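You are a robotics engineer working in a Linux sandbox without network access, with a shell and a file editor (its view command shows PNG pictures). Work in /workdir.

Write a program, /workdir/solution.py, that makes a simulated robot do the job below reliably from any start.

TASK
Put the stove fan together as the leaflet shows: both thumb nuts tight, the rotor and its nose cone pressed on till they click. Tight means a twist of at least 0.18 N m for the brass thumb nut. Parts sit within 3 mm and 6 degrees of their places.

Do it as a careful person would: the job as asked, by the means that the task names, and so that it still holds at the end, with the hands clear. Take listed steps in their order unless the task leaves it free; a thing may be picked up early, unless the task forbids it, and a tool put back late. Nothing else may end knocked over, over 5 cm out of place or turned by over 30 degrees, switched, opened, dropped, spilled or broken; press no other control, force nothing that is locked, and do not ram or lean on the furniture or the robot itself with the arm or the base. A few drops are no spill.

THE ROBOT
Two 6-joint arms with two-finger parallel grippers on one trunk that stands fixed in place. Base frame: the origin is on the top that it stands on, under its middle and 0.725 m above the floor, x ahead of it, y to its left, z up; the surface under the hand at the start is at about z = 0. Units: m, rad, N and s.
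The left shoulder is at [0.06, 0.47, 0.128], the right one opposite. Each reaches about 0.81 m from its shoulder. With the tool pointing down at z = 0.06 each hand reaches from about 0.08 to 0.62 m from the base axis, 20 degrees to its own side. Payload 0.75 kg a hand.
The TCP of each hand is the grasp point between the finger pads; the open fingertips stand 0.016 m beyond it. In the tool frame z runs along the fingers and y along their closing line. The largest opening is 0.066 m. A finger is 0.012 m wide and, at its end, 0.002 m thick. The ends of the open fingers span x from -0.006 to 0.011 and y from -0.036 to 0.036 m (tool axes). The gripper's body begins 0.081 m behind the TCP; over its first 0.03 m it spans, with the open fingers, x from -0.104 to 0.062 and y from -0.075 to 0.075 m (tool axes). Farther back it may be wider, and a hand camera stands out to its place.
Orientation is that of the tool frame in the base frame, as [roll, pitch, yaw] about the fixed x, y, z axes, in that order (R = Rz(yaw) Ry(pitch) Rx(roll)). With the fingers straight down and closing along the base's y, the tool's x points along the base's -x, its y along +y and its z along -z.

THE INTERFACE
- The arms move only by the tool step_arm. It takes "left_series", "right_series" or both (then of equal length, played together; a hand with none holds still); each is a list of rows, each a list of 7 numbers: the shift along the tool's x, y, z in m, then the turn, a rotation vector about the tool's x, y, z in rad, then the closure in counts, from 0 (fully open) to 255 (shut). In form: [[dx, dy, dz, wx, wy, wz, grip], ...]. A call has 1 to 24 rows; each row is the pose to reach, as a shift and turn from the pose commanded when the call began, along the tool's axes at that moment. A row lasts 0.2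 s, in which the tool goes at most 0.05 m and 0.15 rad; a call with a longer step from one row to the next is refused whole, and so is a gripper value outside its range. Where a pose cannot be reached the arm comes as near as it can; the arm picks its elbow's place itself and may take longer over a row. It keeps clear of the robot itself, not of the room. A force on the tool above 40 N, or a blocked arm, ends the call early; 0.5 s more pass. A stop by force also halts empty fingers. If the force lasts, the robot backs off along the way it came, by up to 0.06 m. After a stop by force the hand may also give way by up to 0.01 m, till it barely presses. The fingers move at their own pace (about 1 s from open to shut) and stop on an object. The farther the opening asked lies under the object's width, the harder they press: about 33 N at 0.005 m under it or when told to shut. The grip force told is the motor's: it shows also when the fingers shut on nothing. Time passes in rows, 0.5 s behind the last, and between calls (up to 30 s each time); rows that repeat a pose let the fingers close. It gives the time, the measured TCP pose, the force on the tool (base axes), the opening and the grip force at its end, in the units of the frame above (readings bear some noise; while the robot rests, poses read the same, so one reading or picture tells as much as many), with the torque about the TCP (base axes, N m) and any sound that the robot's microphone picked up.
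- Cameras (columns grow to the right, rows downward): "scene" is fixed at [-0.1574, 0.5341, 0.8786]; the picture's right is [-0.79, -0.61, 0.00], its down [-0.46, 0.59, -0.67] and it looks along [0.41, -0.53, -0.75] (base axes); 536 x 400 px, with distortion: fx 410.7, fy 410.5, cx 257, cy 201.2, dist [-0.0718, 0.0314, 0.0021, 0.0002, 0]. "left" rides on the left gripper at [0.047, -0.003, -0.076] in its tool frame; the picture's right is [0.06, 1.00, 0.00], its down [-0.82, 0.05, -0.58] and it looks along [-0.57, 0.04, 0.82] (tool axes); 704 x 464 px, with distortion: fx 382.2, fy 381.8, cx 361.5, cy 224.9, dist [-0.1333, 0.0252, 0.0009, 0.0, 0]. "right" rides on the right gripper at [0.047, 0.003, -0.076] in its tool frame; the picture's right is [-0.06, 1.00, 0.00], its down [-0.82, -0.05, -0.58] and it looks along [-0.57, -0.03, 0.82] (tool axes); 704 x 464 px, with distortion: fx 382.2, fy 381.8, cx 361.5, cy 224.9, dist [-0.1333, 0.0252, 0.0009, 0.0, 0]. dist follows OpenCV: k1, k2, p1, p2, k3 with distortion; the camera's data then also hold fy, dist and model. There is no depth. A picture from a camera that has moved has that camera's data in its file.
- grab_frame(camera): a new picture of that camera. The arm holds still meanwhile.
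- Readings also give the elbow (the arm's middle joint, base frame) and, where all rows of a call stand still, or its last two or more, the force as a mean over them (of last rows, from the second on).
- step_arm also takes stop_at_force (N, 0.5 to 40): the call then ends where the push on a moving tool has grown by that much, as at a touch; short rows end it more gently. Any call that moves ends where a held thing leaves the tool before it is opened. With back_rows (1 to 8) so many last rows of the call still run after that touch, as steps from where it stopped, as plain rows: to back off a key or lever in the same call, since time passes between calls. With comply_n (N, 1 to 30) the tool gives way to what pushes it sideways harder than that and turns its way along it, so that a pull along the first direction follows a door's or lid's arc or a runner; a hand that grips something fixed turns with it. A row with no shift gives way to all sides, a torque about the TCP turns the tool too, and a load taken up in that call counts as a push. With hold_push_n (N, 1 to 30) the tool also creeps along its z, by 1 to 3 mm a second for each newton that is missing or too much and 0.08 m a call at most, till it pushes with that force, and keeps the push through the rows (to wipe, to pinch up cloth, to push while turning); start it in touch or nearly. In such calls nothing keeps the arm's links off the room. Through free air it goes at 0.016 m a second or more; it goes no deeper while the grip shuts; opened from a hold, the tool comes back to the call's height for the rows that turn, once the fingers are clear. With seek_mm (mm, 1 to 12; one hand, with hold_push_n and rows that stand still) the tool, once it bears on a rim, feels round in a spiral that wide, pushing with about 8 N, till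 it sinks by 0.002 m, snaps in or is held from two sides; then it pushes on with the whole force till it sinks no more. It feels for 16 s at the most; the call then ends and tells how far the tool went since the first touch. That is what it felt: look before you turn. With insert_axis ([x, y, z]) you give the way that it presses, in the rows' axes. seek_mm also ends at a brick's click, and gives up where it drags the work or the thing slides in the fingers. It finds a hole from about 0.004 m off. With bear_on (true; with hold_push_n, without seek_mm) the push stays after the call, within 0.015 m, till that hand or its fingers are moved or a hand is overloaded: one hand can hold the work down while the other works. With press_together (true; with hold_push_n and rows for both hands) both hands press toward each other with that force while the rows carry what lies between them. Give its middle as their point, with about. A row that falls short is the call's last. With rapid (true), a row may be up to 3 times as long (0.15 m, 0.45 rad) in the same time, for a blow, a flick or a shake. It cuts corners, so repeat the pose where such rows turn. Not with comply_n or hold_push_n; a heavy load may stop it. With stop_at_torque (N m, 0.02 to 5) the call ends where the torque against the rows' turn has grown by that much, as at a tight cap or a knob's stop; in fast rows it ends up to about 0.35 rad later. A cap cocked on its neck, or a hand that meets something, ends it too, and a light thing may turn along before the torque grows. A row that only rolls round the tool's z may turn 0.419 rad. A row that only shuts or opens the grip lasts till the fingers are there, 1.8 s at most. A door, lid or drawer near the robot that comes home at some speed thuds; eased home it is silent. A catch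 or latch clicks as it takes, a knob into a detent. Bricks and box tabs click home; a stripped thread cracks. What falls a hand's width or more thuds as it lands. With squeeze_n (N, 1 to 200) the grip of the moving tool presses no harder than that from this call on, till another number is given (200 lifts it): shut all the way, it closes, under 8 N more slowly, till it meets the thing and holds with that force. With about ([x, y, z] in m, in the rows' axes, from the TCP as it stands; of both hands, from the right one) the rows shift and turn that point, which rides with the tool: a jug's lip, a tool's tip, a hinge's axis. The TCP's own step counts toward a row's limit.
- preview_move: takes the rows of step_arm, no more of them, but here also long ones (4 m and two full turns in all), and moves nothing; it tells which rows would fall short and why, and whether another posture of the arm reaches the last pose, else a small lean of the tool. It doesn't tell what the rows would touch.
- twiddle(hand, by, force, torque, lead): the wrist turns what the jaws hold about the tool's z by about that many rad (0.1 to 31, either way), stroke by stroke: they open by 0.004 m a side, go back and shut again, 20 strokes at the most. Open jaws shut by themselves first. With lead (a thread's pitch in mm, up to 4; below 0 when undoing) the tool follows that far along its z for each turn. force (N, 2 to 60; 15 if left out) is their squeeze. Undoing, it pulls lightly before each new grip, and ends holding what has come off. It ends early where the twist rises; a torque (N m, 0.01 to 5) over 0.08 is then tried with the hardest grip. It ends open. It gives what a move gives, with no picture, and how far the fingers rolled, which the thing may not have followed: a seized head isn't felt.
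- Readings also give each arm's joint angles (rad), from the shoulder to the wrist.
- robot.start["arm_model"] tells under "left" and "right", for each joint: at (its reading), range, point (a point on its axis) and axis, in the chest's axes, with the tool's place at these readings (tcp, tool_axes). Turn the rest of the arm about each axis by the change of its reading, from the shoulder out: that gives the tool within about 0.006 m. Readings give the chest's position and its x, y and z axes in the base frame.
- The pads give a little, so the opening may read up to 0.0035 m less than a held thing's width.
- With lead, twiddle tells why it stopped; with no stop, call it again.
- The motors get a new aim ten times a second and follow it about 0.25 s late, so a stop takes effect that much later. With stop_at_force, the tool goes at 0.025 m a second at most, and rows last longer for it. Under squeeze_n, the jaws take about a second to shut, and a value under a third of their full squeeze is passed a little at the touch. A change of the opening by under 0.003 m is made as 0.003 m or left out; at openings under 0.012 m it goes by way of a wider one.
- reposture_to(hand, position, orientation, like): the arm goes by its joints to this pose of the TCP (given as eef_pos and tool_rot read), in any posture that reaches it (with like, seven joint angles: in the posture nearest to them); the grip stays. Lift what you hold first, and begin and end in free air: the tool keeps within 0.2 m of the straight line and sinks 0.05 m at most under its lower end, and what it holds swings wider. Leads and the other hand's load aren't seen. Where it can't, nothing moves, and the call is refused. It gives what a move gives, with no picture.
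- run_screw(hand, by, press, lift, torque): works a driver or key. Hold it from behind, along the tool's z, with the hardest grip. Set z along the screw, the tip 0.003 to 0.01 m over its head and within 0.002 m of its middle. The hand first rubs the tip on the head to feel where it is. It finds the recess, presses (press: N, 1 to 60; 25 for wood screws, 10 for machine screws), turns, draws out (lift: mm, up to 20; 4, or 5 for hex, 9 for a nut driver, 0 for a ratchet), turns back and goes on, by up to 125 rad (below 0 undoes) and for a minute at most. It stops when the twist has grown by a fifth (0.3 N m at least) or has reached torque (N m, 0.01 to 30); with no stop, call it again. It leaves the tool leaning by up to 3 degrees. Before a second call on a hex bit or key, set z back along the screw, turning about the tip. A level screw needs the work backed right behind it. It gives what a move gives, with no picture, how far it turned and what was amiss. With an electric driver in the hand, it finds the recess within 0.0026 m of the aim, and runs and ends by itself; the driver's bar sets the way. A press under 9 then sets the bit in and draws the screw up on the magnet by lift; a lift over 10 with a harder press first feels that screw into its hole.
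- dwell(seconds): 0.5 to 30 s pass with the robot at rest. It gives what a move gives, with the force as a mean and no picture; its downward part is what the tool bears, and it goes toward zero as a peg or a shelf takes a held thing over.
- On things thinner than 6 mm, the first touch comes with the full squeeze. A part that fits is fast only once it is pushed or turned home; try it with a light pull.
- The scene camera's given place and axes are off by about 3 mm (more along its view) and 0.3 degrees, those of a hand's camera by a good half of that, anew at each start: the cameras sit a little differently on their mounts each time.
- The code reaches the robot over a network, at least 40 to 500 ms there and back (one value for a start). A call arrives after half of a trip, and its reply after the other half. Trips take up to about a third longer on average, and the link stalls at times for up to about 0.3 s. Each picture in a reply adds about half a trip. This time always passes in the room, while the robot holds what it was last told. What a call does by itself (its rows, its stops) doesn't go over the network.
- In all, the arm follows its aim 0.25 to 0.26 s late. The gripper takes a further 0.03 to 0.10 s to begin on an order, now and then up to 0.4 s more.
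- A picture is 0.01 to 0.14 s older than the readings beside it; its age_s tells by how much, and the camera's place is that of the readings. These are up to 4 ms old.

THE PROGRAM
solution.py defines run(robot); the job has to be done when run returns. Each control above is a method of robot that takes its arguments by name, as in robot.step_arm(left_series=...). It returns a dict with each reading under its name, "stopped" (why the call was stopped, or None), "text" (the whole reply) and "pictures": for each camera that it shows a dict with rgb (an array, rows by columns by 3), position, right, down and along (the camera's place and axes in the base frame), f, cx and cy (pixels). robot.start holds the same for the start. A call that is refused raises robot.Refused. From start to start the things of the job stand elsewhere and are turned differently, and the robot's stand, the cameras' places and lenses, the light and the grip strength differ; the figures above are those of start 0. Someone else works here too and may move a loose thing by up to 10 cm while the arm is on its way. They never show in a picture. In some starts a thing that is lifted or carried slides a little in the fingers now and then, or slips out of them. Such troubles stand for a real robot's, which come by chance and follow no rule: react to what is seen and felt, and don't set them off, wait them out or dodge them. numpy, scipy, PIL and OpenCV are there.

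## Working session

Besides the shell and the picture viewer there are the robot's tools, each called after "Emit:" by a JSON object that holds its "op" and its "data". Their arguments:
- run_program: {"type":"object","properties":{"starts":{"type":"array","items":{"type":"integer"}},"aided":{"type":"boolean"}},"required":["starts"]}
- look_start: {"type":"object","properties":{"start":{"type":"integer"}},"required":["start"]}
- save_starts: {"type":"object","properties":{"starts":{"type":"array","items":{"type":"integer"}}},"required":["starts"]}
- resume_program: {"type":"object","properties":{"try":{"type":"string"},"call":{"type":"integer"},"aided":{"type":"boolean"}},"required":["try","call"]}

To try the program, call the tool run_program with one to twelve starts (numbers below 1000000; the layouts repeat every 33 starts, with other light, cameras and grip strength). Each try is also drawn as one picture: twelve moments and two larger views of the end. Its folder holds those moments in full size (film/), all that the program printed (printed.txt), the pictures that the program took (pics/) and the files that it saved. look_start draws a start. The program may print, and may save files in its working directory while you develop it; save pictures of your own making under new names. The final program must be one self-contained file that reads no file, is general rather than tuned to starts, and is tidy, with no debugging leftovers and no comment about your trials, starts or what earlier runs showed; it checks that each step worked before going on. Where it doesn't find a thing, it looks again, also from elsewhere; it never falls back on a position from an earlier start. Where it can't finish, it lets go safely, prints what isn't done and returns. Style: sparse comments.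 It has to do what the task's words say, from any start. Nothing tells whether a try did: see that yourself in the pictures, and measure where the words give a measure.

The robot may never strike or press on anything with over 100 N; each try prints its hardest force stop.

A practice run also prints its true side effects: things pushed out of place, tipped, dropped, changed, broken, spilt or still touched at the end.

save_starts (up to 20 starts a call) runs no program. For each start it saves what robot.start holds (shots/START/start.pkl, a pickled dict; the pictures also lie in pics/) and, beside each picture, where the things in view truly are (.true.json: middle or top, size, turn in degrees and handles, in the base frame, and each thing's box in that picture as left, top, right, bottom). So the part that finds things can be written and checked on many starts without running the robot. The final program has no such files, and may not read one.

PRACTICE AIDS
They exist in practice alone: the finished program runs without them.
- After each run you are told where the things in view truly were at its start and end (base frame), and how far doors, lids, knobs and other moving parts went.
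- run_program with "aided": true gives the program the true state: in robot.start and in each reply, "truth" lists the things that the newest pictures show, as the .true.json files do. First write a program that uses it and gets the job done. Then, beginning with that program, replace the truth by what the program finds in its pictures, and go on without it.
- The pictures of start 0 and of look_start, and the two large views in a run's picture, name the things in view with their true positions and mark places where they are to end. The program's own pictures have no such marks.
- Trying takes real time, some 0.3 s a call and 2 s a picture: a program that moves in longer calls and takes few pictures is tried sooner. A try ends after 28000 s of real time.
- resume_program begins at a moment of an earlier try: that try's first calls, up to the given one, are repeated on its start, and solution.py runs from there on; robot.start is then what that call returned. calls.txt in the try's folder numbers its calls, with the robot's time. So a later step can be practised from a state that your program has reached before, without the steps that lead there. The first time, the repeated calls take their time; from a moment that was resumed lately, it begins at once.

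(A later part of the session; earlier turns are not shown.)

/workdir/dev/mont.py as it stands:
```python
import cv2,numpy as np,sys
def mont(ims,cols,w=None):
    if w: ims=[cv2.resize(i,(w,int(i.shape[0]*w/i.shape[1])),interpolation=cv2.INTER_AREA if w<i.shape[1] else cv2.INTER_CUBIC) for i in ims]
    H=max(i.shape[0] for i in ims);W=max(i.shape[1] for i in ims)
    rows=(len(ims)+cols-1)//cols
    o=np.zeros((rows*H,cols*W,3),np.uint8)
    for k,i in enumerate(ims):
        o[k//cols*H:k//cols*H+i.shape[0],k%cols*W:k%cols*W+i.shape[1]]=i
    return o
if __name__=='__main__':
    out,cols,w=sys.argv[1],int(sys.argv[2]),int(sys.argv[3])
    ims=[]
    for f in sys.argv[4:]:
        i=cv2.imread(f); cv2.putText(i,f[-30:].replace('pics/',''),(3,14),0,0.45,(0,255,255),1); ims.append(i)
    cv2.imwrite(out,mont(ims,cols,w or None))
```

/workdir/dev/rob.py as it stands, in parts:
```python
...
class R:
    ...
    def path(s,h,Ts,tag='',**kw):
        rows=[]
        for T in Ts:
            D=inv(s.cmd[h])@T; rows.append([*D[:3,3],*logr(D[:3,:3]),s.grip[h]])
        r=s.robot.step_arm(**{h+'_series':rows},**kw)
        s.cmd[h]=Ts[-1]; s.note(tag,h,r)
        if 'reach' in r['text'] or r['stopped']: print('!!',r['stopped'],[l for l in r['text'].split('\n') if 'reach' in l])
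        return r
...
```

```bash
cd /workdir/src; cat c_view.py; ls ../dev; cat ../dev/ed.py ../dev/p.sh ../dev/t7.py ../dev/t10.py; ls /workdir /workdir/runs 2>/dev/null | tail -40
```

```text
# ---------------------------------------------------------------- pictures

class View:
    """One picture. All poses given to it are in the camera's frame."""

    def __init__(self, picture):
        self.rgb = picture['rgb']
        self.f = np.array([picture['f'], picture.get('fy', picture['f'])])
        self.c = np.array([picture['cx'], picture['cy']])
        self.k = np.array(picture.get('dist', np.zeros(5)), float)
        self.image = cv2.GaussianBlur(self.rgb.astype(np.float32) / 255, (0, 0), 0.6)
        self.free = np.ones(self.rgb.shape[:2], bool)
        self.maps = self.cues = None

    def mask_fingers(self, tool, width):
        covered = np.zeros(self.free.shape, np.uint8)
        h, w = covered.shape
        for side in (-1, 1):
            corners = apply(tool, (FINGER + [0, width / 2, 0]) * [1, side, 1])
            line = self.project(np.vstack([np.linspace(a, b, 6) for a, b in zip(corners, corners[1:])]))
            edge = w / 2 + np.sign(line[-1, 0] - line[0, 0]) * 3 * w
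            line = np.vstack([line, [[edge, line[-1, 1]], [edge, 3 * h], [line[0, 0], 3 * h]]])
            cv2.fillPoly(covered, [np.rint(line).astype(np.int32)], 1)
        self.free = cv2.dilate(covered, cv2.getStructuringElement(cv2.MORPH_ELLIPSE, (13, 13))) == 0

    def project(self, P):
        n = P[..., :2] / np.maximum(P[..., 2:], 1e-3)
        n = n * np.minimum(1, 2.0 / (norm(n)[..., None] + 1e-9))
        x, y, k = n[..., 0], n[..., 1], self.k
        r = x * x + y * y
        g = 1 + r * (k[0] + r * (k[1] + r * k[4]))
        return np.stack([x * g + 2 * k[2] * x * y + k[3] * (r + 2 * x * x),
                         y * g + k[2] * (r + 2 * y * y) + 2 * k[3] * x * y], -1) * self.f + self.c

    def rays(self, uv):
        uv = np.array(uv, float).reshape(-1, 2)
        P = np.c_[(uv - self.c) / self.f, np.ones(len(uv))]
        for _ in range(12):
            P[:, :2] += (uv - self.project(P)) / self.f
        return unit(P)

    def sees(self, uv):
        h, w = self.free.shape
        u, v = np.rint(uv[..., 0]).astype(int), np.rint(uv[..., 1]).astype(int)
        return (u > 1) & (u < w - 2) & (v > 1) & (v < h - 2) & self.free[np.clip(v, 0, h - 1), np.clip(u, 0, w - 1)]

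    def outline(self, shape, T, blockers=()):
        """The model's edge points in sight: points, pixels, normals, weights, and the share not hidden."""
        k = shape.visible(inv(T)[:3, 3])
        P = apply(T, shape.P[k])
        uv = self.project(P)
        along = self.project(P + 1e-4 * shape.D[k] @ T[:3, :3].T) - uv
        weight = shape.weight[k] * np.minimum(norm(along) * P[:, 2] / 1e-4 / self.f[0], 1)
        ok = self.sees(uv) & (P[:, 2] > 0.02)
        for other, To in blockers:
            if ok.any():
                back = inv(To)
                ok[ok] = ~other.hides(apply(back, P[ok]), back[:3, 3])
        along = unit(along[ok])
        return shape.P[k[ok]], uv[ok], np.c_[-along[:, 1], along[:, 0]], weight[ok], weight[ok].sum() / (weight.sum() + 1e-9)

    def edges(self, uv, normals, reach):
        """Offset and strength of the likeliest picture edge along each normal."""
        d = np.arange(-reach - 1.5, reach + 1.6, 0.5)
        line = uv[:, None] + d[:, None] * normals[:, None]
        profile = 0
        for side in (-1.3, 0, 1.3):
            g = (line + side * normals[:, None, ::-1] * [1, -1]).astype(np.float32)
            profile = profile + cv2.remap(self.image, g[..., 0], g[..., 1], cv2.INTER_LINEAR,
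                                          borderMode=cv2.BORDER_REPLICATE) / 3
        slope = np.sqrt(((profile[:, 2:] - profile[:, :-2]) ** 2).mean(2))
        a, b, c, d = slope[:, :-2], slope[:, 1:-1], slope[:, 2:], d[2:-2]
        e = b / (profile[:, 2:-2].mean(2) + 0.15)
        strength = ((b >= a) & (b > c) & self.sees(line[:, 2:-2])) * e * e / (e * e + 0.025 ** 2) * (1 + np.minimum(e, 0.3))
        best = np.arange(len(uv)), (strength * np.exp(-0.5 * (d / (0.7 * reach)) ** 2)).argmax(1)
        a, b, c = a[best], b[best], c[best]
        return d[best[1]] + 0.25 * np.clip((a - c) / np.minimum(a - 2 * b + c, -1e-9), -1, 1), np.minimum(strength[best], 1)

    def fit(self, shape, T, prior, spread, reaches, blockers=()):
        """Refines T under the given prior. Returns the pose, the edges' information and a score from 0 to 1."""
        stiffness = np.linalg.inv(spread)
        for reach in reaches:
            P, uv, normals, weight, _ = self.outline(shape, T, blockers)
            if weight.sum() < 6:
                return T, np.zeros((6, 6)), 0.0
            d, strength = self.edges(uv, normals, reach)
            seen = apply(T, P)
            J = np.stack([((self.project(seen + 1e-6 * e) - uv) * normals).sum(1) / 1e-6 for e in T[:3, :3].T], 1)
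            J = np.c_[J, np.cross(P, J)]
            off, x = untwist(inv(prior) @ T), np.zeros(6)
            for _ in range(4):
                w = weight * strength / (1 + ((d - J @ x) / max(0.25 * reach, 0.7)) ** 2) ** 2
                info = J.T @ (J * w[:, None])
                x = np.linalg.solve(info + stiffness, J.T @ (w * d) - stiffness @ off)
            T = T @ twist(x)
        return T, info, (weight * strength * np.exp(-0.5 * (d - J @ x) ** 2)).sum() / weight.sum()

    def edge_maps(self):
        """Blurred edge strength for twelve edge directions, padded all round."""
        if self.maps is None:
            image = cv2.GaussianBlur(np.log(self.image + 0.15), (0, 0), 0.7)
            gx, gy = cv2.Sobel(image, -1, 1, 0) / 8, cv2.Sobel(image, -1, 0, 1) / 8
            a, b = (gx * gx - gy * gy).mean(2), 2 * (gx * gy).mean(2)
            e, angle = np.hypot(a, b), 0.5 * np.arctan2(b, a)
            e = e / (e + 0.02 ** 2) * self.free
            maps = np.stack([cv2.GaussianBlur(cv2.dilate(np.float32(e * np.cos(angle - k * PI / 12) ** 16), None), (0, 0), 1.2)
                             for k in range(12)])
            self.maps = np.pad(np.rint(100 * (maps - 0.7 * maps.mean(0))).astype(np.int8), ((0, 0), (FAR, FAR), (FAR, FAR)))
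        return self.maps

    def slide(self, shape, T, reach, blockers=(), count=120):
        """Slides the model's outline over the picture. Returns the best score and the pose there."""
        _, uv, normals, weight, share = self.outline(shape, T, blockers)
        if weight.sum() < 6:
            return 0.0, T
        pick = np.searchsorted(np.cumsum(weight), (np.arange(count) + 0.5) / count * weight.sum())
        direction = np.rint(np.arctan2(normals[pick, 1], normals[pick, 0]) * 12 / PI).astype(int) % 12
        reach, maps = min(int(reach), FAR), self.edge_maps()
        size = 2 * reach + 1
        votes = np.zeros((size, size), np.int16)
        for (x, y), k in zip(np.rint(uv[pick]).astype(int) + FAR - reach, direction):
            votes += maps[k, y:y + size, x:x + size]
        y, x = np.unravel_index(votes.argmax(), votes.shape)
        middle = uv[pick].mean(0)
        a, b = self.rays([middle, middle + [x - reach, y - reach]])
        return votes.max() / count / 100, pose(rot(np.cross(a, b))) @ T

    def locate(self, shape, T, spread, reach, blockers=()):
        """Fits a shape that may lie up to `reach` pixels from T. Returns the pose and the score."""
        starts = T, self.slide(shape, T, reach, blockers)[1]
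        return max((self.fit(shape, start, T, spread, (8, 6, 4, 3, 2, 2), blockers)[::2] for start in starts), key=lambda f: f[1])

    def cue(self, colour):
        """How much each pixel looks like a part of this colour, with the table's grey taken as neutral."""
        if not self.cues:
            log = np.log(self.image + 0.04)
            light = log.mean(2)
            table = np.median(log[self.free & (light >= np.percentile(light[self.free], 55))], axis=0)
            r, g, b = np.moveaxis(log - table, 2, 0)
            fine = abs(cv2.GaussianBlur(light, (0, 0), 1) - cv2.GaussianBlur(light, (0, 0), 3))
            levels = {'dark': (-0.6 - (r + g + b) / 3) / 0.4, 'red': (r - g - 0.45) / 0.3, 'grey': (fine - 0.012) / 0.04,
                      'shiny': (cv2.morphologyEx(light, cv2.MORPH_TOPHAT, np.ones((17, 17))) - 0.12) / 0.15,
                      'holed': (cv2.morphologyEx(light, cv2.MORPH_BLACKHAT, np.ones((13, 13))) - 0.3) / 0.3,
                      'yellow': np.minimum((r - b - 0.25) / 0.3, (0.5 - r + g) / 0.15)}
            self.cues = {name: np.uint8(255 * np.clip(level, 0, 1)) for name, level in levels.items()}
        return self.cues[colour]

    def uncovered(self, others):
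        """The pixels that neither the fingers nor these shapes cover."""
        covered = np.zeros(self.free.shape, np.uint8)
        for shape, T in others:
            for skin in shape.skins:
                P = apply(T, skin)
                if (P[:, 2] > 0.02).any():
                    cv2.fillConvexPoly(covered, cv2.convexHull(np.rint(self.project(P[P[:, 2] > 0.02])).astype(np.int32)), 1)
        return self.free & (cv2.dilate(covered, np.ones((9, 9))) == 0)

__pycache__
an1.py
an2.py
cone.py
cone_fit.pkl
cover.py
dbg.py
e1.py
e2.py
e3.py
e4.py
e5.py
ed.py
em.py
em2.py
fitmodel.py
fp.py
fs.py
fs2.py
kin.py
lag.py
layouts.py
load.py
mont.py
motor_fit.pkl
nut_fit.pkl
p.sh
rob.py
rotor_fit.pkl
showpics.py
sink_fit.pkl
spacer_fit.pkl
stand_fit.pkl
stand_fit2.pkl
stand_fit3.pkl
strap_fit.pkl
sv.py
t1.py
t10.py
t2.py
t3.py
t4.py
t5.py
t6.py
t7.py
t8.py
t9.py
tile_fit.pkl
vis.py
zoom.py
def sub(f,a,b,n=1):
    f='/workdir/src/'+f; s=open(f).read(); assert a in s,(f,a); open(f,'w').write(s.replace(a,b,n))
def cut(f,a,b,new):
    f='/workdir/src/'+f; s=open(f).read(); i=s.index(a); j=s.index(b,i+1) if b else len(s); open(f,'w').write(s[:i]+new+s[j:])
# p.sh RUNPREFIX [grep -v pattern]: condensed log
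f=$(ls -d /workdir/runs/$1 | tail -1)
grep -v -e cand $f/log.txt | awk '/ lower /{l=l" "$3"/"$4; next} / settle /{s++; last=$0; next} {if(s){print "     settle x"s": "last; s=0} if(l!=""){print "     lower"l; l=""} print}' | cut -c1-${2:-170}
exec(open('/workdir/dev/load.py').read())
import types
m=types.ModuleType('solution'); m.__dict__.update(globals())
class U(pickle.Unpickler):
    def find_class(s,mod,name): return globals()[name] if name in globals() and not mod.startswith('numpy') else super().find_class(mod,name)
def ck(p): return U(open('/workdir/runs/'+p+'.pkl','rb')).load()[0]
if __name__=='__main__' and len(sys.argv)>1:
  def DBG(*a): print(*a,end=' ')
  job=ck(sys.argv[1])
  job.travel=lambda arm,q: print(q.round(2)); job.confirm=lambda *a:None
  for arm in job.arms: arm.set_fingers=lambda w:None
  for kind,x,turns in (('tile',0,(PI/2,-PI/2)),('sink',0,(0,PI)),('motor',0,(PI/2,-PI/2)),('spacer',STUD,(0,PI)),('spacer',-STUD,(0,)),('nut',STUD,(0,)),('nut',-STUD,(0,))):
    for arm in job.arms:
      for a in turns:
        tool=job.seat(kind,x,0)@shift(z=GRASPS[kind][0]+0.015)@turn(2,a+(PI/2 if kind=='tile' else 0))@pose(DOWN)
        q=arm.reach(tool)
        if q is None or (kind=='nut' and arm is job.left): continue
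        q0=arm.q; arm.q=q; print(kind,arm.name,round(a,1),end=' ')
        try: job.attend(arm,kind,tool)
        except Failed as e: print(e)
        arm.q=q0
# re-run the finder on a later survey: run checkpoint survey
import sys; A=sys.argv[1:]; sys.argv=sys.argv[:1]
exec(open('/workdir/dev/t7.py').read())
def DBG(tag,*a):
    if tag=='cand' and a[2]>0.2: print(a[0],(a[1][:2,3]*1e3).round(),round(np.degrees(yaw(a[1]))),'%.2f %.2f'%(a[2],a[3]))
job=ck(A[0]+'/ck%04d'%int(A[1]))
for t in job.belief.members:
    if isinstance(t,Thing): t.shape=SHAPES[t.kind]
st,vs=pickle.load(open('/workdir/runs/%s/survey%s.pkl'%(A[0],A[2]),'rb')); views=[]
for d in vs:
    v=View(d['pic']); v.arm=getattr(job,d['arm']); v.q=d['q']; v.mask_fingers(inv(d['mount']),d['width']); views.append(v)
for k in job.missing():
    t0=time.time(); t=job.find(k,views,True); print('=>',t and t.kind,round(time.time()-t0))
011_start22
011_start9
012_start22
012_start9
013_start1
013_start12
013_start16
013_start20
013_start27
013_start31
013_start4
013_start6
014_start27
015_start12
016_start12
017_start12
018_start12
019_start12
020_start12
021_start12
022_start12
023_start12
024_start12
025_start0
025_start1
025_start2
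025_start3
025_start4
025_start5
026_start1
026_start2
026_start3
026_start5
027_start2
028_start1
028_start10
028_start11
028_start3
028_start7
028_start8
```

```bash
cd /workdir/runs; for r in 028_start*; do echo "## $r"; grep -A1 -e '^Trouble' -e '^END' $r/log.txt | grep -v '^--' | cut -c1-170 | head -20; tail -1 $r/calls.txt | cut -c1-100; done; ls 028_start1
```

```text
## 028_start1
Trouble while setting up the stand: the cone slipped out of the fingers
   at finish:614 < jump:604 < travel:1207 < set_down:1378 < shift_aside:1436 < place_stand:1486 Lost
Trouble while running a thumb nut down: list index out of range
   at bring:1536 < run_down:1647 < work:1865 IndexError
Trouble while running a thumb nut down: list index out of range
   at bring:1536 < run_down:1647 < work:1865 IndexError
Trouble while running a thumb nut down: list index out of range
   at bring:1536 < run_down:1647 < work:1865 IndexError
Trouble while running a thumb nut down: list index out of range
   at bring:1536 < run_down:1647 < work:1865 IndexError
END ['running a thumb nut down', 'tightening a thumb nut'] [('rotor', False), ('cone', False)]
706 1047.0 s reposture_to
## 028_start10
Trouble while pressing the rotor on: the rotor is not where it was
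   at confirm:1238 < pick:1289 < press_on:1785 < work:1865 Lost
END [] [('cone', True), ('rotor', True)]
1254 2023.0 s reposture_to
## 028_start11
Trouble while running a thumb nut down: the nut slipped out of the fingers
   at finish:614 < jump:604 < travel:1207 < bring:1540 < run_down:1647 < work:1865 Lost
Trouble while running a thumb nut down: the nut is not where it was
   at confirm:1238 < watch:1602 < take_nut:1623 < run_down:1658 < work:1865 Lost
Trouble while finding the nut: the nut is nowhere to be seen
   at survey:1415 < work:1865 Failed
Trouble while finding the nut: the nut is nowhere to be seen
   at survey:1415 < work:1865 Failed
Trouble while finding the nut: the nut is nowhere to be seen
   at survey:1415 < work:1865 Failed
Trouble while finding the nut: the nut is nowhere to be seen
   at survey:1415 < work:1865 Failed
END ['finding the nut', 'running a thumb nut down'] [('rotor', False), ('cone', False)]
906 1314.4 s reposture_to
## 028_start3
Trouble while fitting the tile: the tile does not sit right
   at fit_part:1593 < work:1865 Failed
Trouble while pressing the cone on: the cone does not go on
   at thread:1755 < press_on:1798 < work:1865 Failed
END [] [('rotor', True), ('cone', True)]
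1292 2039.3 s reposture_to
## 028_start7
Trouble while fitting the spacer: the spacer is not where it was
   at confirm:1238 < pick:1291 < bring:1538 < fit_part:1578 < work:1865 Lost
Trouble while running a thumb nut down: no way to move the nut
   at shift_aside:1437 < bring:1535 < run_down:1647 < work:1865 Failed
Trouble while running a thumb nut down: no way to move the nut
   at shift_aside:1437 < bring:1535 < run_down:1647 < work:1865 Failed
Trouble while running a thumb nut down: no way to move the nut
   at shift_aside:1437 < bring:1535 < run_down:1647 < work:1865 Failed
Trouble while running a thumb nut down: no way to move the nut
   at shift_aside:1437 < bring:1535 < run_down:1647 < work:1865 Failed
END ['running a thumb nut down', 'tightening a thumb nut'] [('rotor', False), ('cone', False)]
554 786.5 s reposture_to
## 028_start8
Trouble while fitting the spacer: the spacer does not sit right
   at fit_part:1593 < work:1865 Failed
Trouble while fitting the spacer: the spacer cannot be reached by the fingers
   at pick:1294 < bring:1538 < fit_part:1578 < work:1865 Lost
Trouble while finding the spacer: the spacer is nowhere to be seen
   at survey:1415 < work:1865 Failed
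Trouble while finding the spacer: the spacer is nowhere to be seen
   at survey:1415 < work:1865 Failed
Trouble while finding the spacer: the spacer is nowhere to be seen
   at survey:1415 < work:1865 Failed
Trouble while finding the spacer: the spacer is nowhere to be seen
   at survey:1415 < work:1865 Failed
END ['finding the spacer', 'fitting the spacer'] [('rotor', False), ('cone', False)]
654 895.9 s reposture_to
calls.txt
ck0000.pkl
ck0042.pkl
ck0058.pkl
ck0063.pkl
ck0104.pkl
ck0131.pkl
ck0203.pkl
ck0256.pkl
ck0334.pkl
ck0379.pkl
ck0430.pkl
ck0478.pkl
ck0587.pkl
ck0616.pkl
ck0620.pkl
ck0643.pkl
ck0647.pkl
ck0674.pkl
ck0678.pkl
dbg
film
film.png
lag.txt
log.txt
pics
printed.txt
solution.py
survey104.pkl
survey42.pkl
```

```bash
cd /workdir/dev; cat load.py; cat dbg.py; sh p.sh 028_start1 | sed -n 1,90p | cut -c1-150; ls ../runs/028_start1/pics | head -5; cat ../runs/028_start1/printed.txt | tail -20
```

```text
import pickle,time,sys,glob,os
sys.path.insert(0,'/workdir/dev')
from mont import mont
def DBG(*a): pass
for f in sorted(glob.glob('/workdir/src/[a-h]_*.py')): exec(compile(open(f).read(),f,'exec'))
np.set_printoptions(precision=1,suppress=True,linewidth=200)
def draw(view,items,size=None,pad=25,gamma=0.7,zoom=1):
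    pts=[view.outline(sh,T,[o for o in items if o[1] is not T])[1] for sh,T in items]
    a=np.vstack(pts); h,w=view.rgb.shape[:2]
    if len(a)==0 or not size: a=np.array([[0,0],[w,h]])
    x0,y0=np.maximum(a.min(0)-pad,0).astype(int); x1,y1=np.minimum(a.max(0)+pad,[w,h]).astype(int)
    if size: zoom=size/max(x1-x0,y1-y0)
    im=cv2.resize(((view.rgb[y0:y1,x0:x1,::-1]/255.)**gamma*255).astype(np.uint8),None,fx=zoom,fy=zoom,interpolation=cv2.INTER_CUBIC)
    for p,col in zip(pts,[(0,255,0),(0,0,255),(255,128,0),(255,0,255),(0,255,255)]*5):
        for u in p: cv2.circle(im,tuple(np.rint(((u-[x0,y0]+.5)*zoom-.5)*16).astype(int)),10,col,-1,cv2.LINE_AA,4)
    return np.ascontiguousarray(im[::-1,::-1])
NAMES={'stand':'stand','rotor':'rotor','tile on rest':'tile rest','rest':'tile rest','tile':'electric tile','leaflet':'leaflet','sink':'sink','motor':'fan motor','strap':'strap','nut':'nut','spacer':'spacer','cone':'cone'}
def miss(truth,kind,T):
    ts=[t for t in truth if NAMES[kind] in t['name']]
    if not ts: return 999
    c=apply(T,SHAPES[kind].middle)
    return min(norm(c[:2]-t['centre'][:2]) for t in ts)*1000
def survey(run):
    st,vs=pickle.load(open(run+'/survey.pkl','rb'))
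    class Rb: start=st
    sc=Scene(Rb); views=[]
    for d in vs:
        v=View(d['pic']); v.arm=getattr(sc,d['arm']); v.q=d['q']; v.arm.mount=d['mount']; v.mask_fingers(inv(d['mount']),d['width']); views.append(v)
    return st,sc,views
def survey(run,name='survey42.pkl',start=None):
    st,vs=pickle.load(open(run+'/'+name,'rb'))
    class Rb: start=st
    sc=Job(Rb); views=[]
    for d in vs:
        v=View(d['pic']); v.arm=getattr(sc,d['arm']); v.q=d['q']; v.arm.mount=d['mount']; v.mask_fingers(inv(d['mount']),d['width']); views.append(v)
    return st,sc,views
def truth_of(run):
    import json,re
    s=int(re.search(r'start(\d+)',run).group(1))%33; out={}
    for f in glob.glob('/workdir/shots/%d/pics/*.true.json'%s):
        j=json.load(open(f))
        for t in (j if isinstance(j,list) else j['things']): out[t['name'],tuple(t['centre'])]=t
    return list(out.values())
import sys,cv2,glob
sys.path.insert(0,'/workdir/dev')
from mont import mont
run=sorted(glob.glob('/workdir/runs/'+sys.argv[1]+'*'))[-1]; ims=[]
for a in sys.argv[2].split(','):
    crop=a.endswith('c'); n=int(a.rstrip('c')); im=cv2.imread(run+'/dbg/%04d.jpg'%n)
    if crop: im=im[400:928,284:1084].copy()
    cv2.putText(im,a,(5,30),0,1,(0,255,255),2); ims.append(im)
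cols=int(sys.argv[3]) if len(sys.argv)>3 else min(len(ims),2)
cv2.imwrite('/workdir/view/m1.png',mont(ims,cols,min(1500//cols,800)))
===== finding the stand call 0
 42 dial [ 1.2 -0.7]
 42 tile on rest 651.4
===== setting up the stand call 42
 42 site [190.  -5.] ['cone']
46 look left cone 0.59 nut 0.14
48 look left cone 0.58 nut 0.41
     settle x1:    50 settle [ 0.2  0.4  0.  -1.3  0.3  0.7] [  0.7 -13.7   7.8  -0.5  -5.1   0.1] 5.6
     lower 5.5/0.0 0.5/7.9
 52 grip cone 20.1 [-1.  -0.3  0.5  0.5  4.5  1. ]
53 hold cone 0.75 [ -0.2  -1.1   1.6   1.  -14.8  -0.2] w 20.1
   [58] heard: thud
   [58] stopped (left hand): the held thing left the tool; the commanded pose is now the measured one
Trouble while setting up the stand: the cone slipped out of the fingers
   at finish:614 < jump:604 < travel:1207 < set_down:1378 < shift_aside:1436 < place_stand:1486 Lost
===== getting the hands clear call 58
===== finding the cone call 63
===== setting up the stand call 104
 104 site [190.  -5.] []
108 look left stand 0.47 spacer 0.76 spacer 0.63
110 look left stand 0.40 spacer 0.80 spacer 0.62
     settle x3:    114 settle [-1.1  0.4  0.  -0.5  5.1  2.2] [  0.3 -12.    2.4  -5.2   0.1  -0.8] 4.9
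     lower 4.8/0.0 0.9/3.2
 116 grip stand 35.9 [-0.4  1.   0.9 -4.5  0.6  2.1]
117 hold stand 0.63 [-0.8 -1.5 -1.3 -7.5 -8.4 11.5] w 35.9
122 hold stand 0.73 [ -0.1  -0.1  -0.  -15.1  -2.3  -2.1] w 35.9
     lower 8.0/0.0 5.6/9.8 5.8/16.6
131 look left stand 0.69 sink 0.74 nut 0.95
===== fitting the tile call 131
136 look left stand 0.63 sink 0.74 spacer 0.85 cone 0.46
138 look left stand 0.51 sink 0.75 spacer 0.78 cone 0.42
143 look left tile 0.54 rest 0.67 motor 0.48 strap 0.61
145 look left tile 0.53 rest 0.44 strap 0.39
     settle x1:    147 settle [-0.2  0.4  0.   3.9  3.6  0. ] [ -0.5 -31.7  -2.4   2.    5.4  -1.9] 8.5
     lower 8.4/0.0 1.6/8.1 -1.0/4.6
 150 grip tile 38.8 [-0.9 -0.7 -1.1  4.2 -5.3  0.9]
151 hold tile 0.91 [ -0.   -1.   -2.1  -1.3 -29.    4.3] w 38.8
157 hold tile 0.83 [ 0.  -0.3  1.  -0.4 56.1 -0.9] w 38.8
 157 witness 30.0 100.0 300.0 800.0 200.0
160 look right stand 0.53
162 hold tile 0.78 [ 0.  -0.1 -0.5 -1.3 11.5 -1. ] w 38.8
162 look left stand 0.62 sink 0.46 nut 0.23 spacer 0.70 spacer 0.42 cone 0.30
163 look right stand 0.53
163 cross 0.58 [0.8 0.1 0.5]
     settle x14:    176 settle [-0.1  0.5  0.  -1.5  3.8 -2.1] [  1.7 -15.6   3.9  -4.1  -2.1   4.3] 6.7
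176 aimed [ 0.3  0.1  6.6  0.2 13.9 -2.3]
     lower 12.5/0.0 4.9/4.0 4.7/8.7 4.8/18.2
180 hold tile 0.82 [ 0.8 -0.1 -0.3 -2.4 17.9 -2.3] w 38.8
180 look left stand 0.51 sink 0.46 nut 0.25 spacer 0.77 spacer 0.34 cone 0.20
181 look right stand 0.50
181 cross 0.64 [ 0.2  0.  -0.3]
 181 in tile [-0.6  0.9  0.1 19.6 -4.3 -3.9]
183 hold tile 0.83 [ 0.1 -0.  -0.2 -1.5 -0.1 -0.5] w 38.8
183 look left stand 0.61 sink 0.46 nut 0.25 spacer 0.71 spacer 0.40 cone 0.21
184 look right stand 0.53
184 cross 0.62 [0.2 0.  0.3]
     settle x7:    190 settle [-0.2  0.1  0.  -3.5 -2.9  0.8] [ -1.1 -14.3   6.7   1.9  -6.8  -2.4] 5.2
190 aimed [-0.1  0.2  5.1 -5.5 13.1  0.6]
     lower 11.0/0.0 4.9/7.3 4.5/16.0 3.9/15.3 3.9/19.5
195 hold tile 0.68 [  0.6  -0.1  -0.3  -2.7 -16.1   0.5] w 38.8
195 look left stand 0.53 sink 0.45 nut 0.34 spacer 0.75 spacer 0.46 cone 0.28
196 look right stand 0.49
196 cross 0.61 [ 0.4  0.  -0.6]
 196 in tile [ -0.7   0.3  -1.1 -19.8  -3.2   0.9]
 196 seated tile [ -0.7   0.3   0.  -19.8  -3.2   0.9]
202 look right stand 0.72 tile 0.83
 203 refind 453.0 773.0
203 look left stand 0.77 tile 0.93 sink 0.74 spacer 0.78 cone 0.40
 203 result tile [ -0.9   0.6   0.6  -1.8 -13.8  -2.5]
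===== fitting the sink call 203
207 look left stand 0.76 tile 0.91 sink 0.75 spacer 0.86 cone 0.45
209 look left stand 0.71 tile 0.87 sink 0.77 spacer 0.82 cone 0.42
214 look left stand 0.79 sink 0.66 motor 0.32 strap 0.39 nut 0.38 cone 0.46
216 look left sink 0.59 motor 0.23 strap 0.42 nut 0.35 cone 0.36
     settle x1:    218 settle [ 0.9 -0.2  0.  -2.4 -1.7  0.6] [  2.1 -19.4   0.4   1.1  -3.    0.8] 6.0
     lower 5.9/0.0 0.2/0.3
 220 grip sink 39.6 [ 0.6  0.8  0.2 -6.1  0.2  4.4]
221 hold sink 0.70 [ -0.2  -0.9  -1.  -10.9 -17.5   2.7] w 39.6
226 hold sink 0.67 [-0.3 -0.1  0.4  1.3 -8.  -1.7] w 39.6
 226 witness 30.0 100.0 300.0 1500.0 200.0
229 look right stand 0.51 tile 0.71
231 hold sink 0.69 [-0.2 -0.1  0.3 -2.6 -8.2 -2.4] w 39.6
 231 refind 0.0 0.0
231 look left nut 0.47 spacer 0.81
232 look right stand 0.51 tile 0.72
232 cross 0.79 [-0.1 -0.2  2.3]
     settle x1:    232 settle [-0.5  0.   0.   4.6  0.5  4.1] [-1.2 -6.2 -7.   0.8  7.3 -5.4] 5.2
232 aimed [-0.7  0.5  5.1 -5.  -2.5  3.9]
     lower 13.1/0.0 10.5/19.5
234 hold sink 0.68 [ 0.4  0.1  1.7 -0.8 -8.3 -5.5] w 39.6
000_left.json
000_left.png
000_right.json
000_right.png
000_scene.json
Trouble while setting up the stand: the cone slipped out of the fingers
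Trouble while running a thumb nut down: list index out of range
Trouble while running a thumb nut down: list index out of range
Trouble while running a thumb nut down: list index out of range
Trouble while running a thumb nut down: list index out of range
END ['running a thumb nut down', 'tightening a thumb nut'] [('rotor', False), ('cone', False)]
```

```bash
cd /workdir/dev; python3 dbg.py 028_start1/ 214,207 2 2>/dev/null || python3 - <<'E'
import cv2,sys
sys.path.insert(0,'/workdir/dev')
from mont import mont
ims=[cv2.imread('/workdir/runs/028_start1/dbg/%04d.jpg'%n) for n in (214,207)]
cv2.imwrite('/workdir/view/m1.png',mont(ims,2,750))
E
```

```text
(no output)
```

View /workdir/view/m1.png

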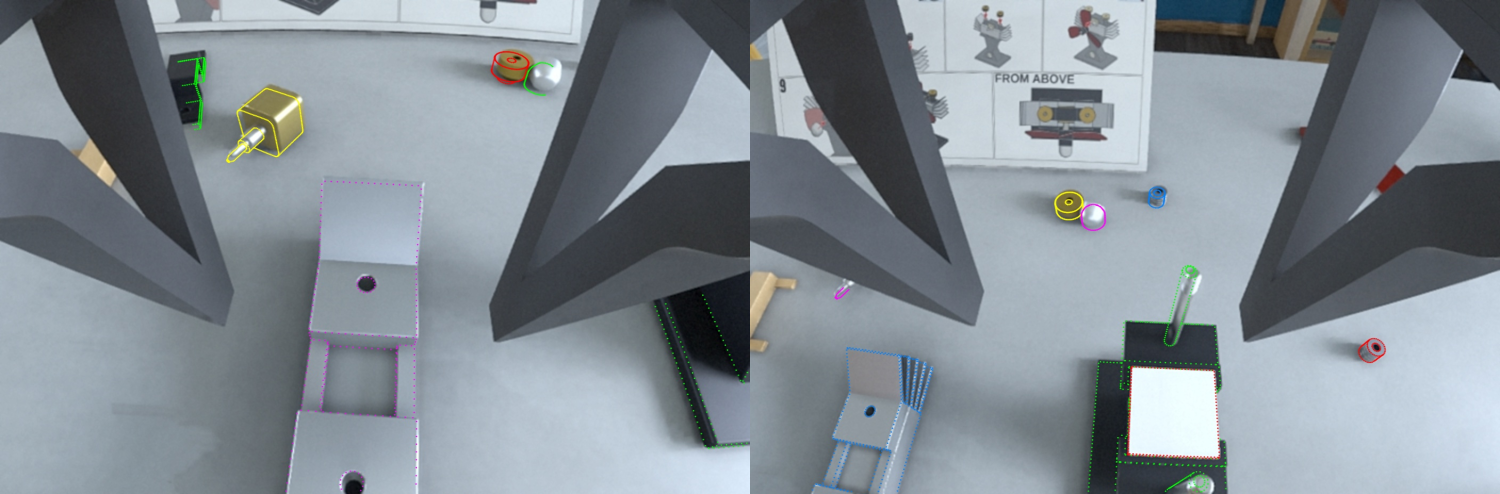

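```bash
cd /workdir/dev; grep -n -e 'cone 0\.' ../runs/028_start1/log.txt | tail -22 | cut -c1-140; ls ../runs/028_start1/pics | tail -3
```

```text
372:429 look left stand 0.72 spacer 0.76 tile 0.86 sink 0.68 motor 0.61 strap 0.71 nut 0.87 cone 0.44
373:430 look right stand 0.65 spacer 0.68 sink 0.64 motor 0.71 strap 0.72 nut 0.81 spacer 0.77 cone 0.28
378:442 look right spacer 0.80 cone 0.22
379:444 look right spacer 0.79 cone 0.21
414:482 look right stand 0.68 sink 0.64 motor 0.33 strap 0.64 nut 0.79 spacer 0.64 cone 0.30
415:484 look right stand 0.68 sink 0.60 motor 0.51 strap 0.73 nut 0.80 spacer 0.70 cone 0.34
425:504 look left stand 0.71 tile 0.84 sink 0.72 motor 0.69 strap 0.68 nut 0.82 spacer 0.62 spacer 0.83 cone 0.45
428:507 look left stand 0.71 tile 0.80 sink 0.72 motor 0.69 strap 0.69 nut 0.86 spacer 0.64 spacer 0.84 cone 0.45
441:515 look left stand 0.68 tile 0.72 sink 0.72 motor 0.68 strap 0.59 nut 0.87 spacer 0.56 spacer 0.42 cone 0.44
445:521 look left stand 0.69 tile 0.74 sink 0.72 motor 0.75 strap 0.65 nut 0.87 nut 0.85 spacer 0.57 spacer 0.74 cone 0.43
446:523 look left stand 0.68 nut 0.85 tile 0.71 sink 0.71 motor 0.72 strap 0.66 nut 0.88 spacer 0.57 spacer 0.80 cone 0.44
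454:534 look left stand 0.70 tile 0.74 sink 0.73 motor 0.72 strap 0.66 nut 0.87 nut 0.84 spacer 0.60 spacer 0.81 cone 0.43
455:536 look left stand 0.69 nut 0.80 tile 0.70 sink 0.72 motor 0.69 strap 0.66 nut 0.87 spacer 0.52 spacer 0.81 cone 0.47
466:549 look left stand 0.71 tile 0.76 sink 0.72 motor 0.70 strap 0.67 nut 0.87 nut 0.82 spacer 0.55 spacer 0.83 cone 0.44
467:551 look left stand 0.70 nut 0.79 tile 0.71 sink 0.72 motor 0.71 strap 0.67 nut 0.87 spacer 0.54 spacer 0.86 cone 0.45
474:561 look left stand 0.72 tile 0.71 sink 0.72 motor 0.78 strap 0.67 nut 0.87 nut 0.83 spacer 0.56 spacer 0.84 cone 0.41
475:563 look left stand 0.70 nut 0.80 tile 0.66 sink 0.72 motor 0.76 strap 0.68 nut 0.88 spacer 0.55 spacer 0.83 cone 0.44
483:574 look left stand 0.72 tile 0.79 sink 0.72 motor 0.76 strap 0.67 nut 0.88 nut 0.82 spacer 0.55 spacer 0.82 cone 0.42
484:576 look left stand 0.71 nut 0.76 tile 0.79 sink 0.73 motor 0.78 strap 0.67 nut 0.87 spacer 0.56 spacer 0.85 cone 0.44
491:586 look left stand 0.71 tile 0.78 sink 0.71 motor 0.83 strap 0.67 nut 0.88 nut 0.82 spacer 0.59 spacer 0.82 cone 0.41
493:593 look left nut 0.88 cone 0.34
494:595 look left nut 0.86 cone 0.32
744_left.png
754_left.json
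754_left.png
```

```bash
cd /workdir/dev; python3 - <<'E'
import cv2,sys
sys.path.insert(0,'/workdir/dev')
from mont import mont
ims=[cv2.imread('/workdir/runs/028_start1/dbg/%04d.jpg'%n) for n in (595,586)]
cv2.imwrite('/workdir/view/m1.png',mont(ims,2,780))
E
```

```text
(no output)
```

View /workdir/view/m1.png

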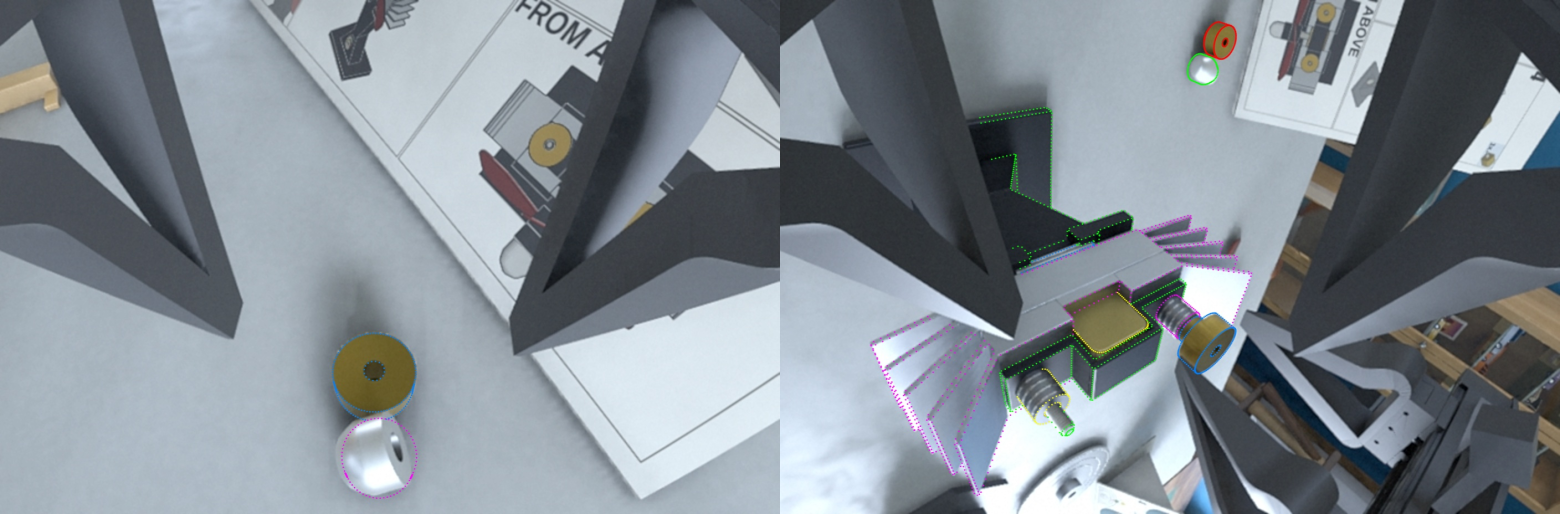

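```bash
cd /workdir/dev; for r in 028_start3 028_start10; do sh p.sh $r 130 | sed -n '/pressing the rotor on/,$p' | grep -e '=====' -e ' gap ' -e ' rock ' -e clicked -e heard -e Trouble -e pressed -e squeeze| awk '/ squeeze /{n++; last=$0; next} {if(n){print "   sq x"n, last; n=0} print}' | cut -c1-130; done
```

```text
===== pressing the rotor on call 963
 1009 gap rotor [ 0.2 -0.5 16.4]
 1012 rock 3.0 [-0.4  4.7  0.5]
 1012 gap rotor [ 0.6  0.2 12.1]
 1015 rock 5.5 [-0.7  7.4 -0.3]
 1015 gap rotor [0.5 0.2 9.6]
   sq x13  1029 squeeze 26 [-0.2 19.3 -1.4] [ -3.6 -22.3  -1.8] [-0.8 -3.2  5.8  3.5 -4.2 -5.9] [-6.4 -3.6  1.4] 23.0
   [1030] heard: snap
   sq x1  1030 squeeze 28 [ 1.1 21.2 -3.2] [ -3.3 -25.8  -2. ] [-1.  -3.3  6.8  2.7 -7.  -5.7] [-6.6 -3.7  1.4] 23.0
 1033 gap rotor [-0.9  1.1 -1.6]
 1033 clicked True -1.6
 1038 pressed [-1.  -0.5 -0.8]
===== pressing the cone on call 1038
 1093 gap cone [ 0.3 -0.1  8.7]
 1096 rock 3.0 [-1.6  5.9  1.9]
 1096 gap cone [0.5 0.8 5.6]
 1099 rock 5.5 [-1.4  9.3  0.6]
 1099 gap cone [1.5 1.4 5.1]
 1106 gap cone [0.2 0.2 9.1]
 1109 rock 3.0 [-1.9  6.4  0.7]
 1109 gap cone [2.2 1.1 6.1]
 1112 rock 5.5 [-1.3 13.8 -1.8]
 1112 gap cone [2.2 1.2 5.9]
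 1123 gap cone [-0.5 -0.8 13. ]
 1126 rock 3.0 [-0.8 18.3 -0.3]
 1126 gap cone [-0.9 -0.7  9.4]
 1136 gap cone [1.4 0.1 9.6]
 1139 rock 3.0 [-1.8 11.5  1.6]
 1139 gap cone [0.4 0.3 6.3]
 1144 gap cone [-0.4  0.2 12.3]
 1147 rock 3.0 [-1.7  9.1  1.1]
 1147 gap cone [0.6 1.7 9. ]
 1154 gap cone [-0.1  0.6  9.5]
 1157 rock 3.0 [-1.8  8.7  0.4]
 1157 gap cone [ 1.9 -0.   5.9]
 1164 gap cone [ 1.4 -0.9 11.8]
 1167 rock 3.0 [ 0.8  9.1 -2. ]
 1167 gap cone [ 2.5  1.2 11.2]
 1173 gap cone [-1.  -1.1 12.9]
 1176 rock 3.0 [-1.3 11.7  3.3]
 1176 gap cone [ 1.5  1.7 10.2]
 1187 gap cone [1.6 1.4 9.3]
 1190 rock 3.0 [-1.8 12.   1.7]
 1190 gap cone [1.6 1.7 5.6]
 1195 gap cone [-1.2  1.3 11.4]
 1198 rock 3.0 [-1.  23.7  2.5]
 1198 gap cone [-1.   1.3 10.6]
Trouble while pressing the cone on: the cone does not go on
===== getting the hands clear call 1201
===== putting the cone back call 1205
===== pressing the cone on call 1221
 1264 gap cone [ 0.2 -0.   9.5]
 1267 rock 3.0 [-1.   3.3 -1.1]
 1267 gap cone [0.5 0.4 5.1]
 1270 rock 5.5 [-1.6  5.6  0.1]
 1270 gap cone [0.3 0.2 3.5]
   sq x5  1276 squeeze 10 [-1.   6.2 -0.8] [ -0.7 -10.6  -2.3] [-0.9 -0.1 -0.5 -1.1 -2.   2.8] [-3.2 -1.  -0.2] 20.0
   [1277] heard: snap
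   sq x1  1277 squeeze 12 [ 0.2  6.8 -1.8] [-0.2 -7.4 -1. ] [ 0.1 -0.7 -0.1  0.4  2.2 -4.1] [-3.5 -1.2 -0.1] 20.0
 1280 gap cone [0.7 0.8 1.3]
 1280 clicked True 1.3
 1285 pressed [0.3 0.2 2.3]
===== pressing the rotor on call 1000
Trouble while pressing the rotor on: the rotor is not where it was
===== getting the hands clear call 1013
===== finding the rotor call 1017
===== pressing the rotor on call 1056
 1102 gap rotor [ 0.4 -0.2 16.6]
 1105 rock 3.0 [-1.9  5.1  0.6]
 1105 gap rotor [ 0.7  0.9 12. ]
 1108 rock 5.5 [-1.1 12.5 -3.7]
 1108 gap rotor [ 0.6  1.3 11.8]
 1122 gap rotor [ 0.   0.1 19.5]
 1125 rock 3.0 [-2.6  6.8  1.3]
 1125 gap rotor [ 2.7  2.3 16.4]
 1128 rock 5.5 [-0.8  6.1 -2.6]
 1128 gap rotor [ 2.4  2.3 14.3]
 1131 rock 8.0 [-1.9  6.2 -1.1]
 1131 gap rotor [ 2.2  4.6 10.7]
   sq x13  1145 squeeze 26 [ 0.3 17.8 -2.2] [ -2.9 -22.4   0.8] [-1.4 -2.2  4.5  5.9  1.5 -2.2] [-5.9 -2.8  0.5] 23.2
   [1146] heard: snap
   sq x1  1146 squeeze 28 [ 0.1 21.8 -3.4] [ -2.7 -25.8  -1.5] [-2.1 -2.4  5.4  3.1  0.1 -1.1] [-6.7 -3.2  0.9] 23.2
 1149 gap rotor [-1.1  1.7 -2. ]
 1149 clicked True -2.0
 1154 pressed [-1.  -0.3 -1.3]
===== pressing the cone on call 1154
 1201 gap cone [-0.1  0.5  9.4]
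 1204 rock 3.0 [-5.5 22.6  3.2]
 1204 gap cone [1.6 1.6 7.4]
 1208 gap cone [ 0.1  0.4 12.6]
 1211 rock 3.0 [-3.2 14.5  3.5]
 1211 gap cone [ 1.8  3.4 10.5]
 1225 gap cone [-0.  -1.1  9.1]
 1228 rock 3.0 [ 0.1  3.7 -0.4]
 1228 gap cone [ 0.5 -0.5  4.4]
 1231 rock 5.5 [-2.2 12.6  4. ]
 1231 gap cone [ 0.8 -0.5  3.4]
   sq x5  1237 squeeze 10 [ 0.9 12.  -1.1] [ -1.6 -10.3  -0.2] [ 0.7 -0.7 -1.2  5.8  3.4  0.2] [ 1.1 -0.1 -0.3] 20.1
   [1238] heard: snap
   sq x1  1238 squeeze 12 [ 1.7 13.5 -1.8] [ -1.5 -10.3  -0.4] [ 0.7 -0.8 -0.5  5.9  2.4 -0.8] [ 0.8 -0.5 -0.2] 20.1
 1241 gap cone [0.5 0.1 0.8]
 1241 clicked True 0.8
 1246 pressed [-0.1  0.2  1.7]
```

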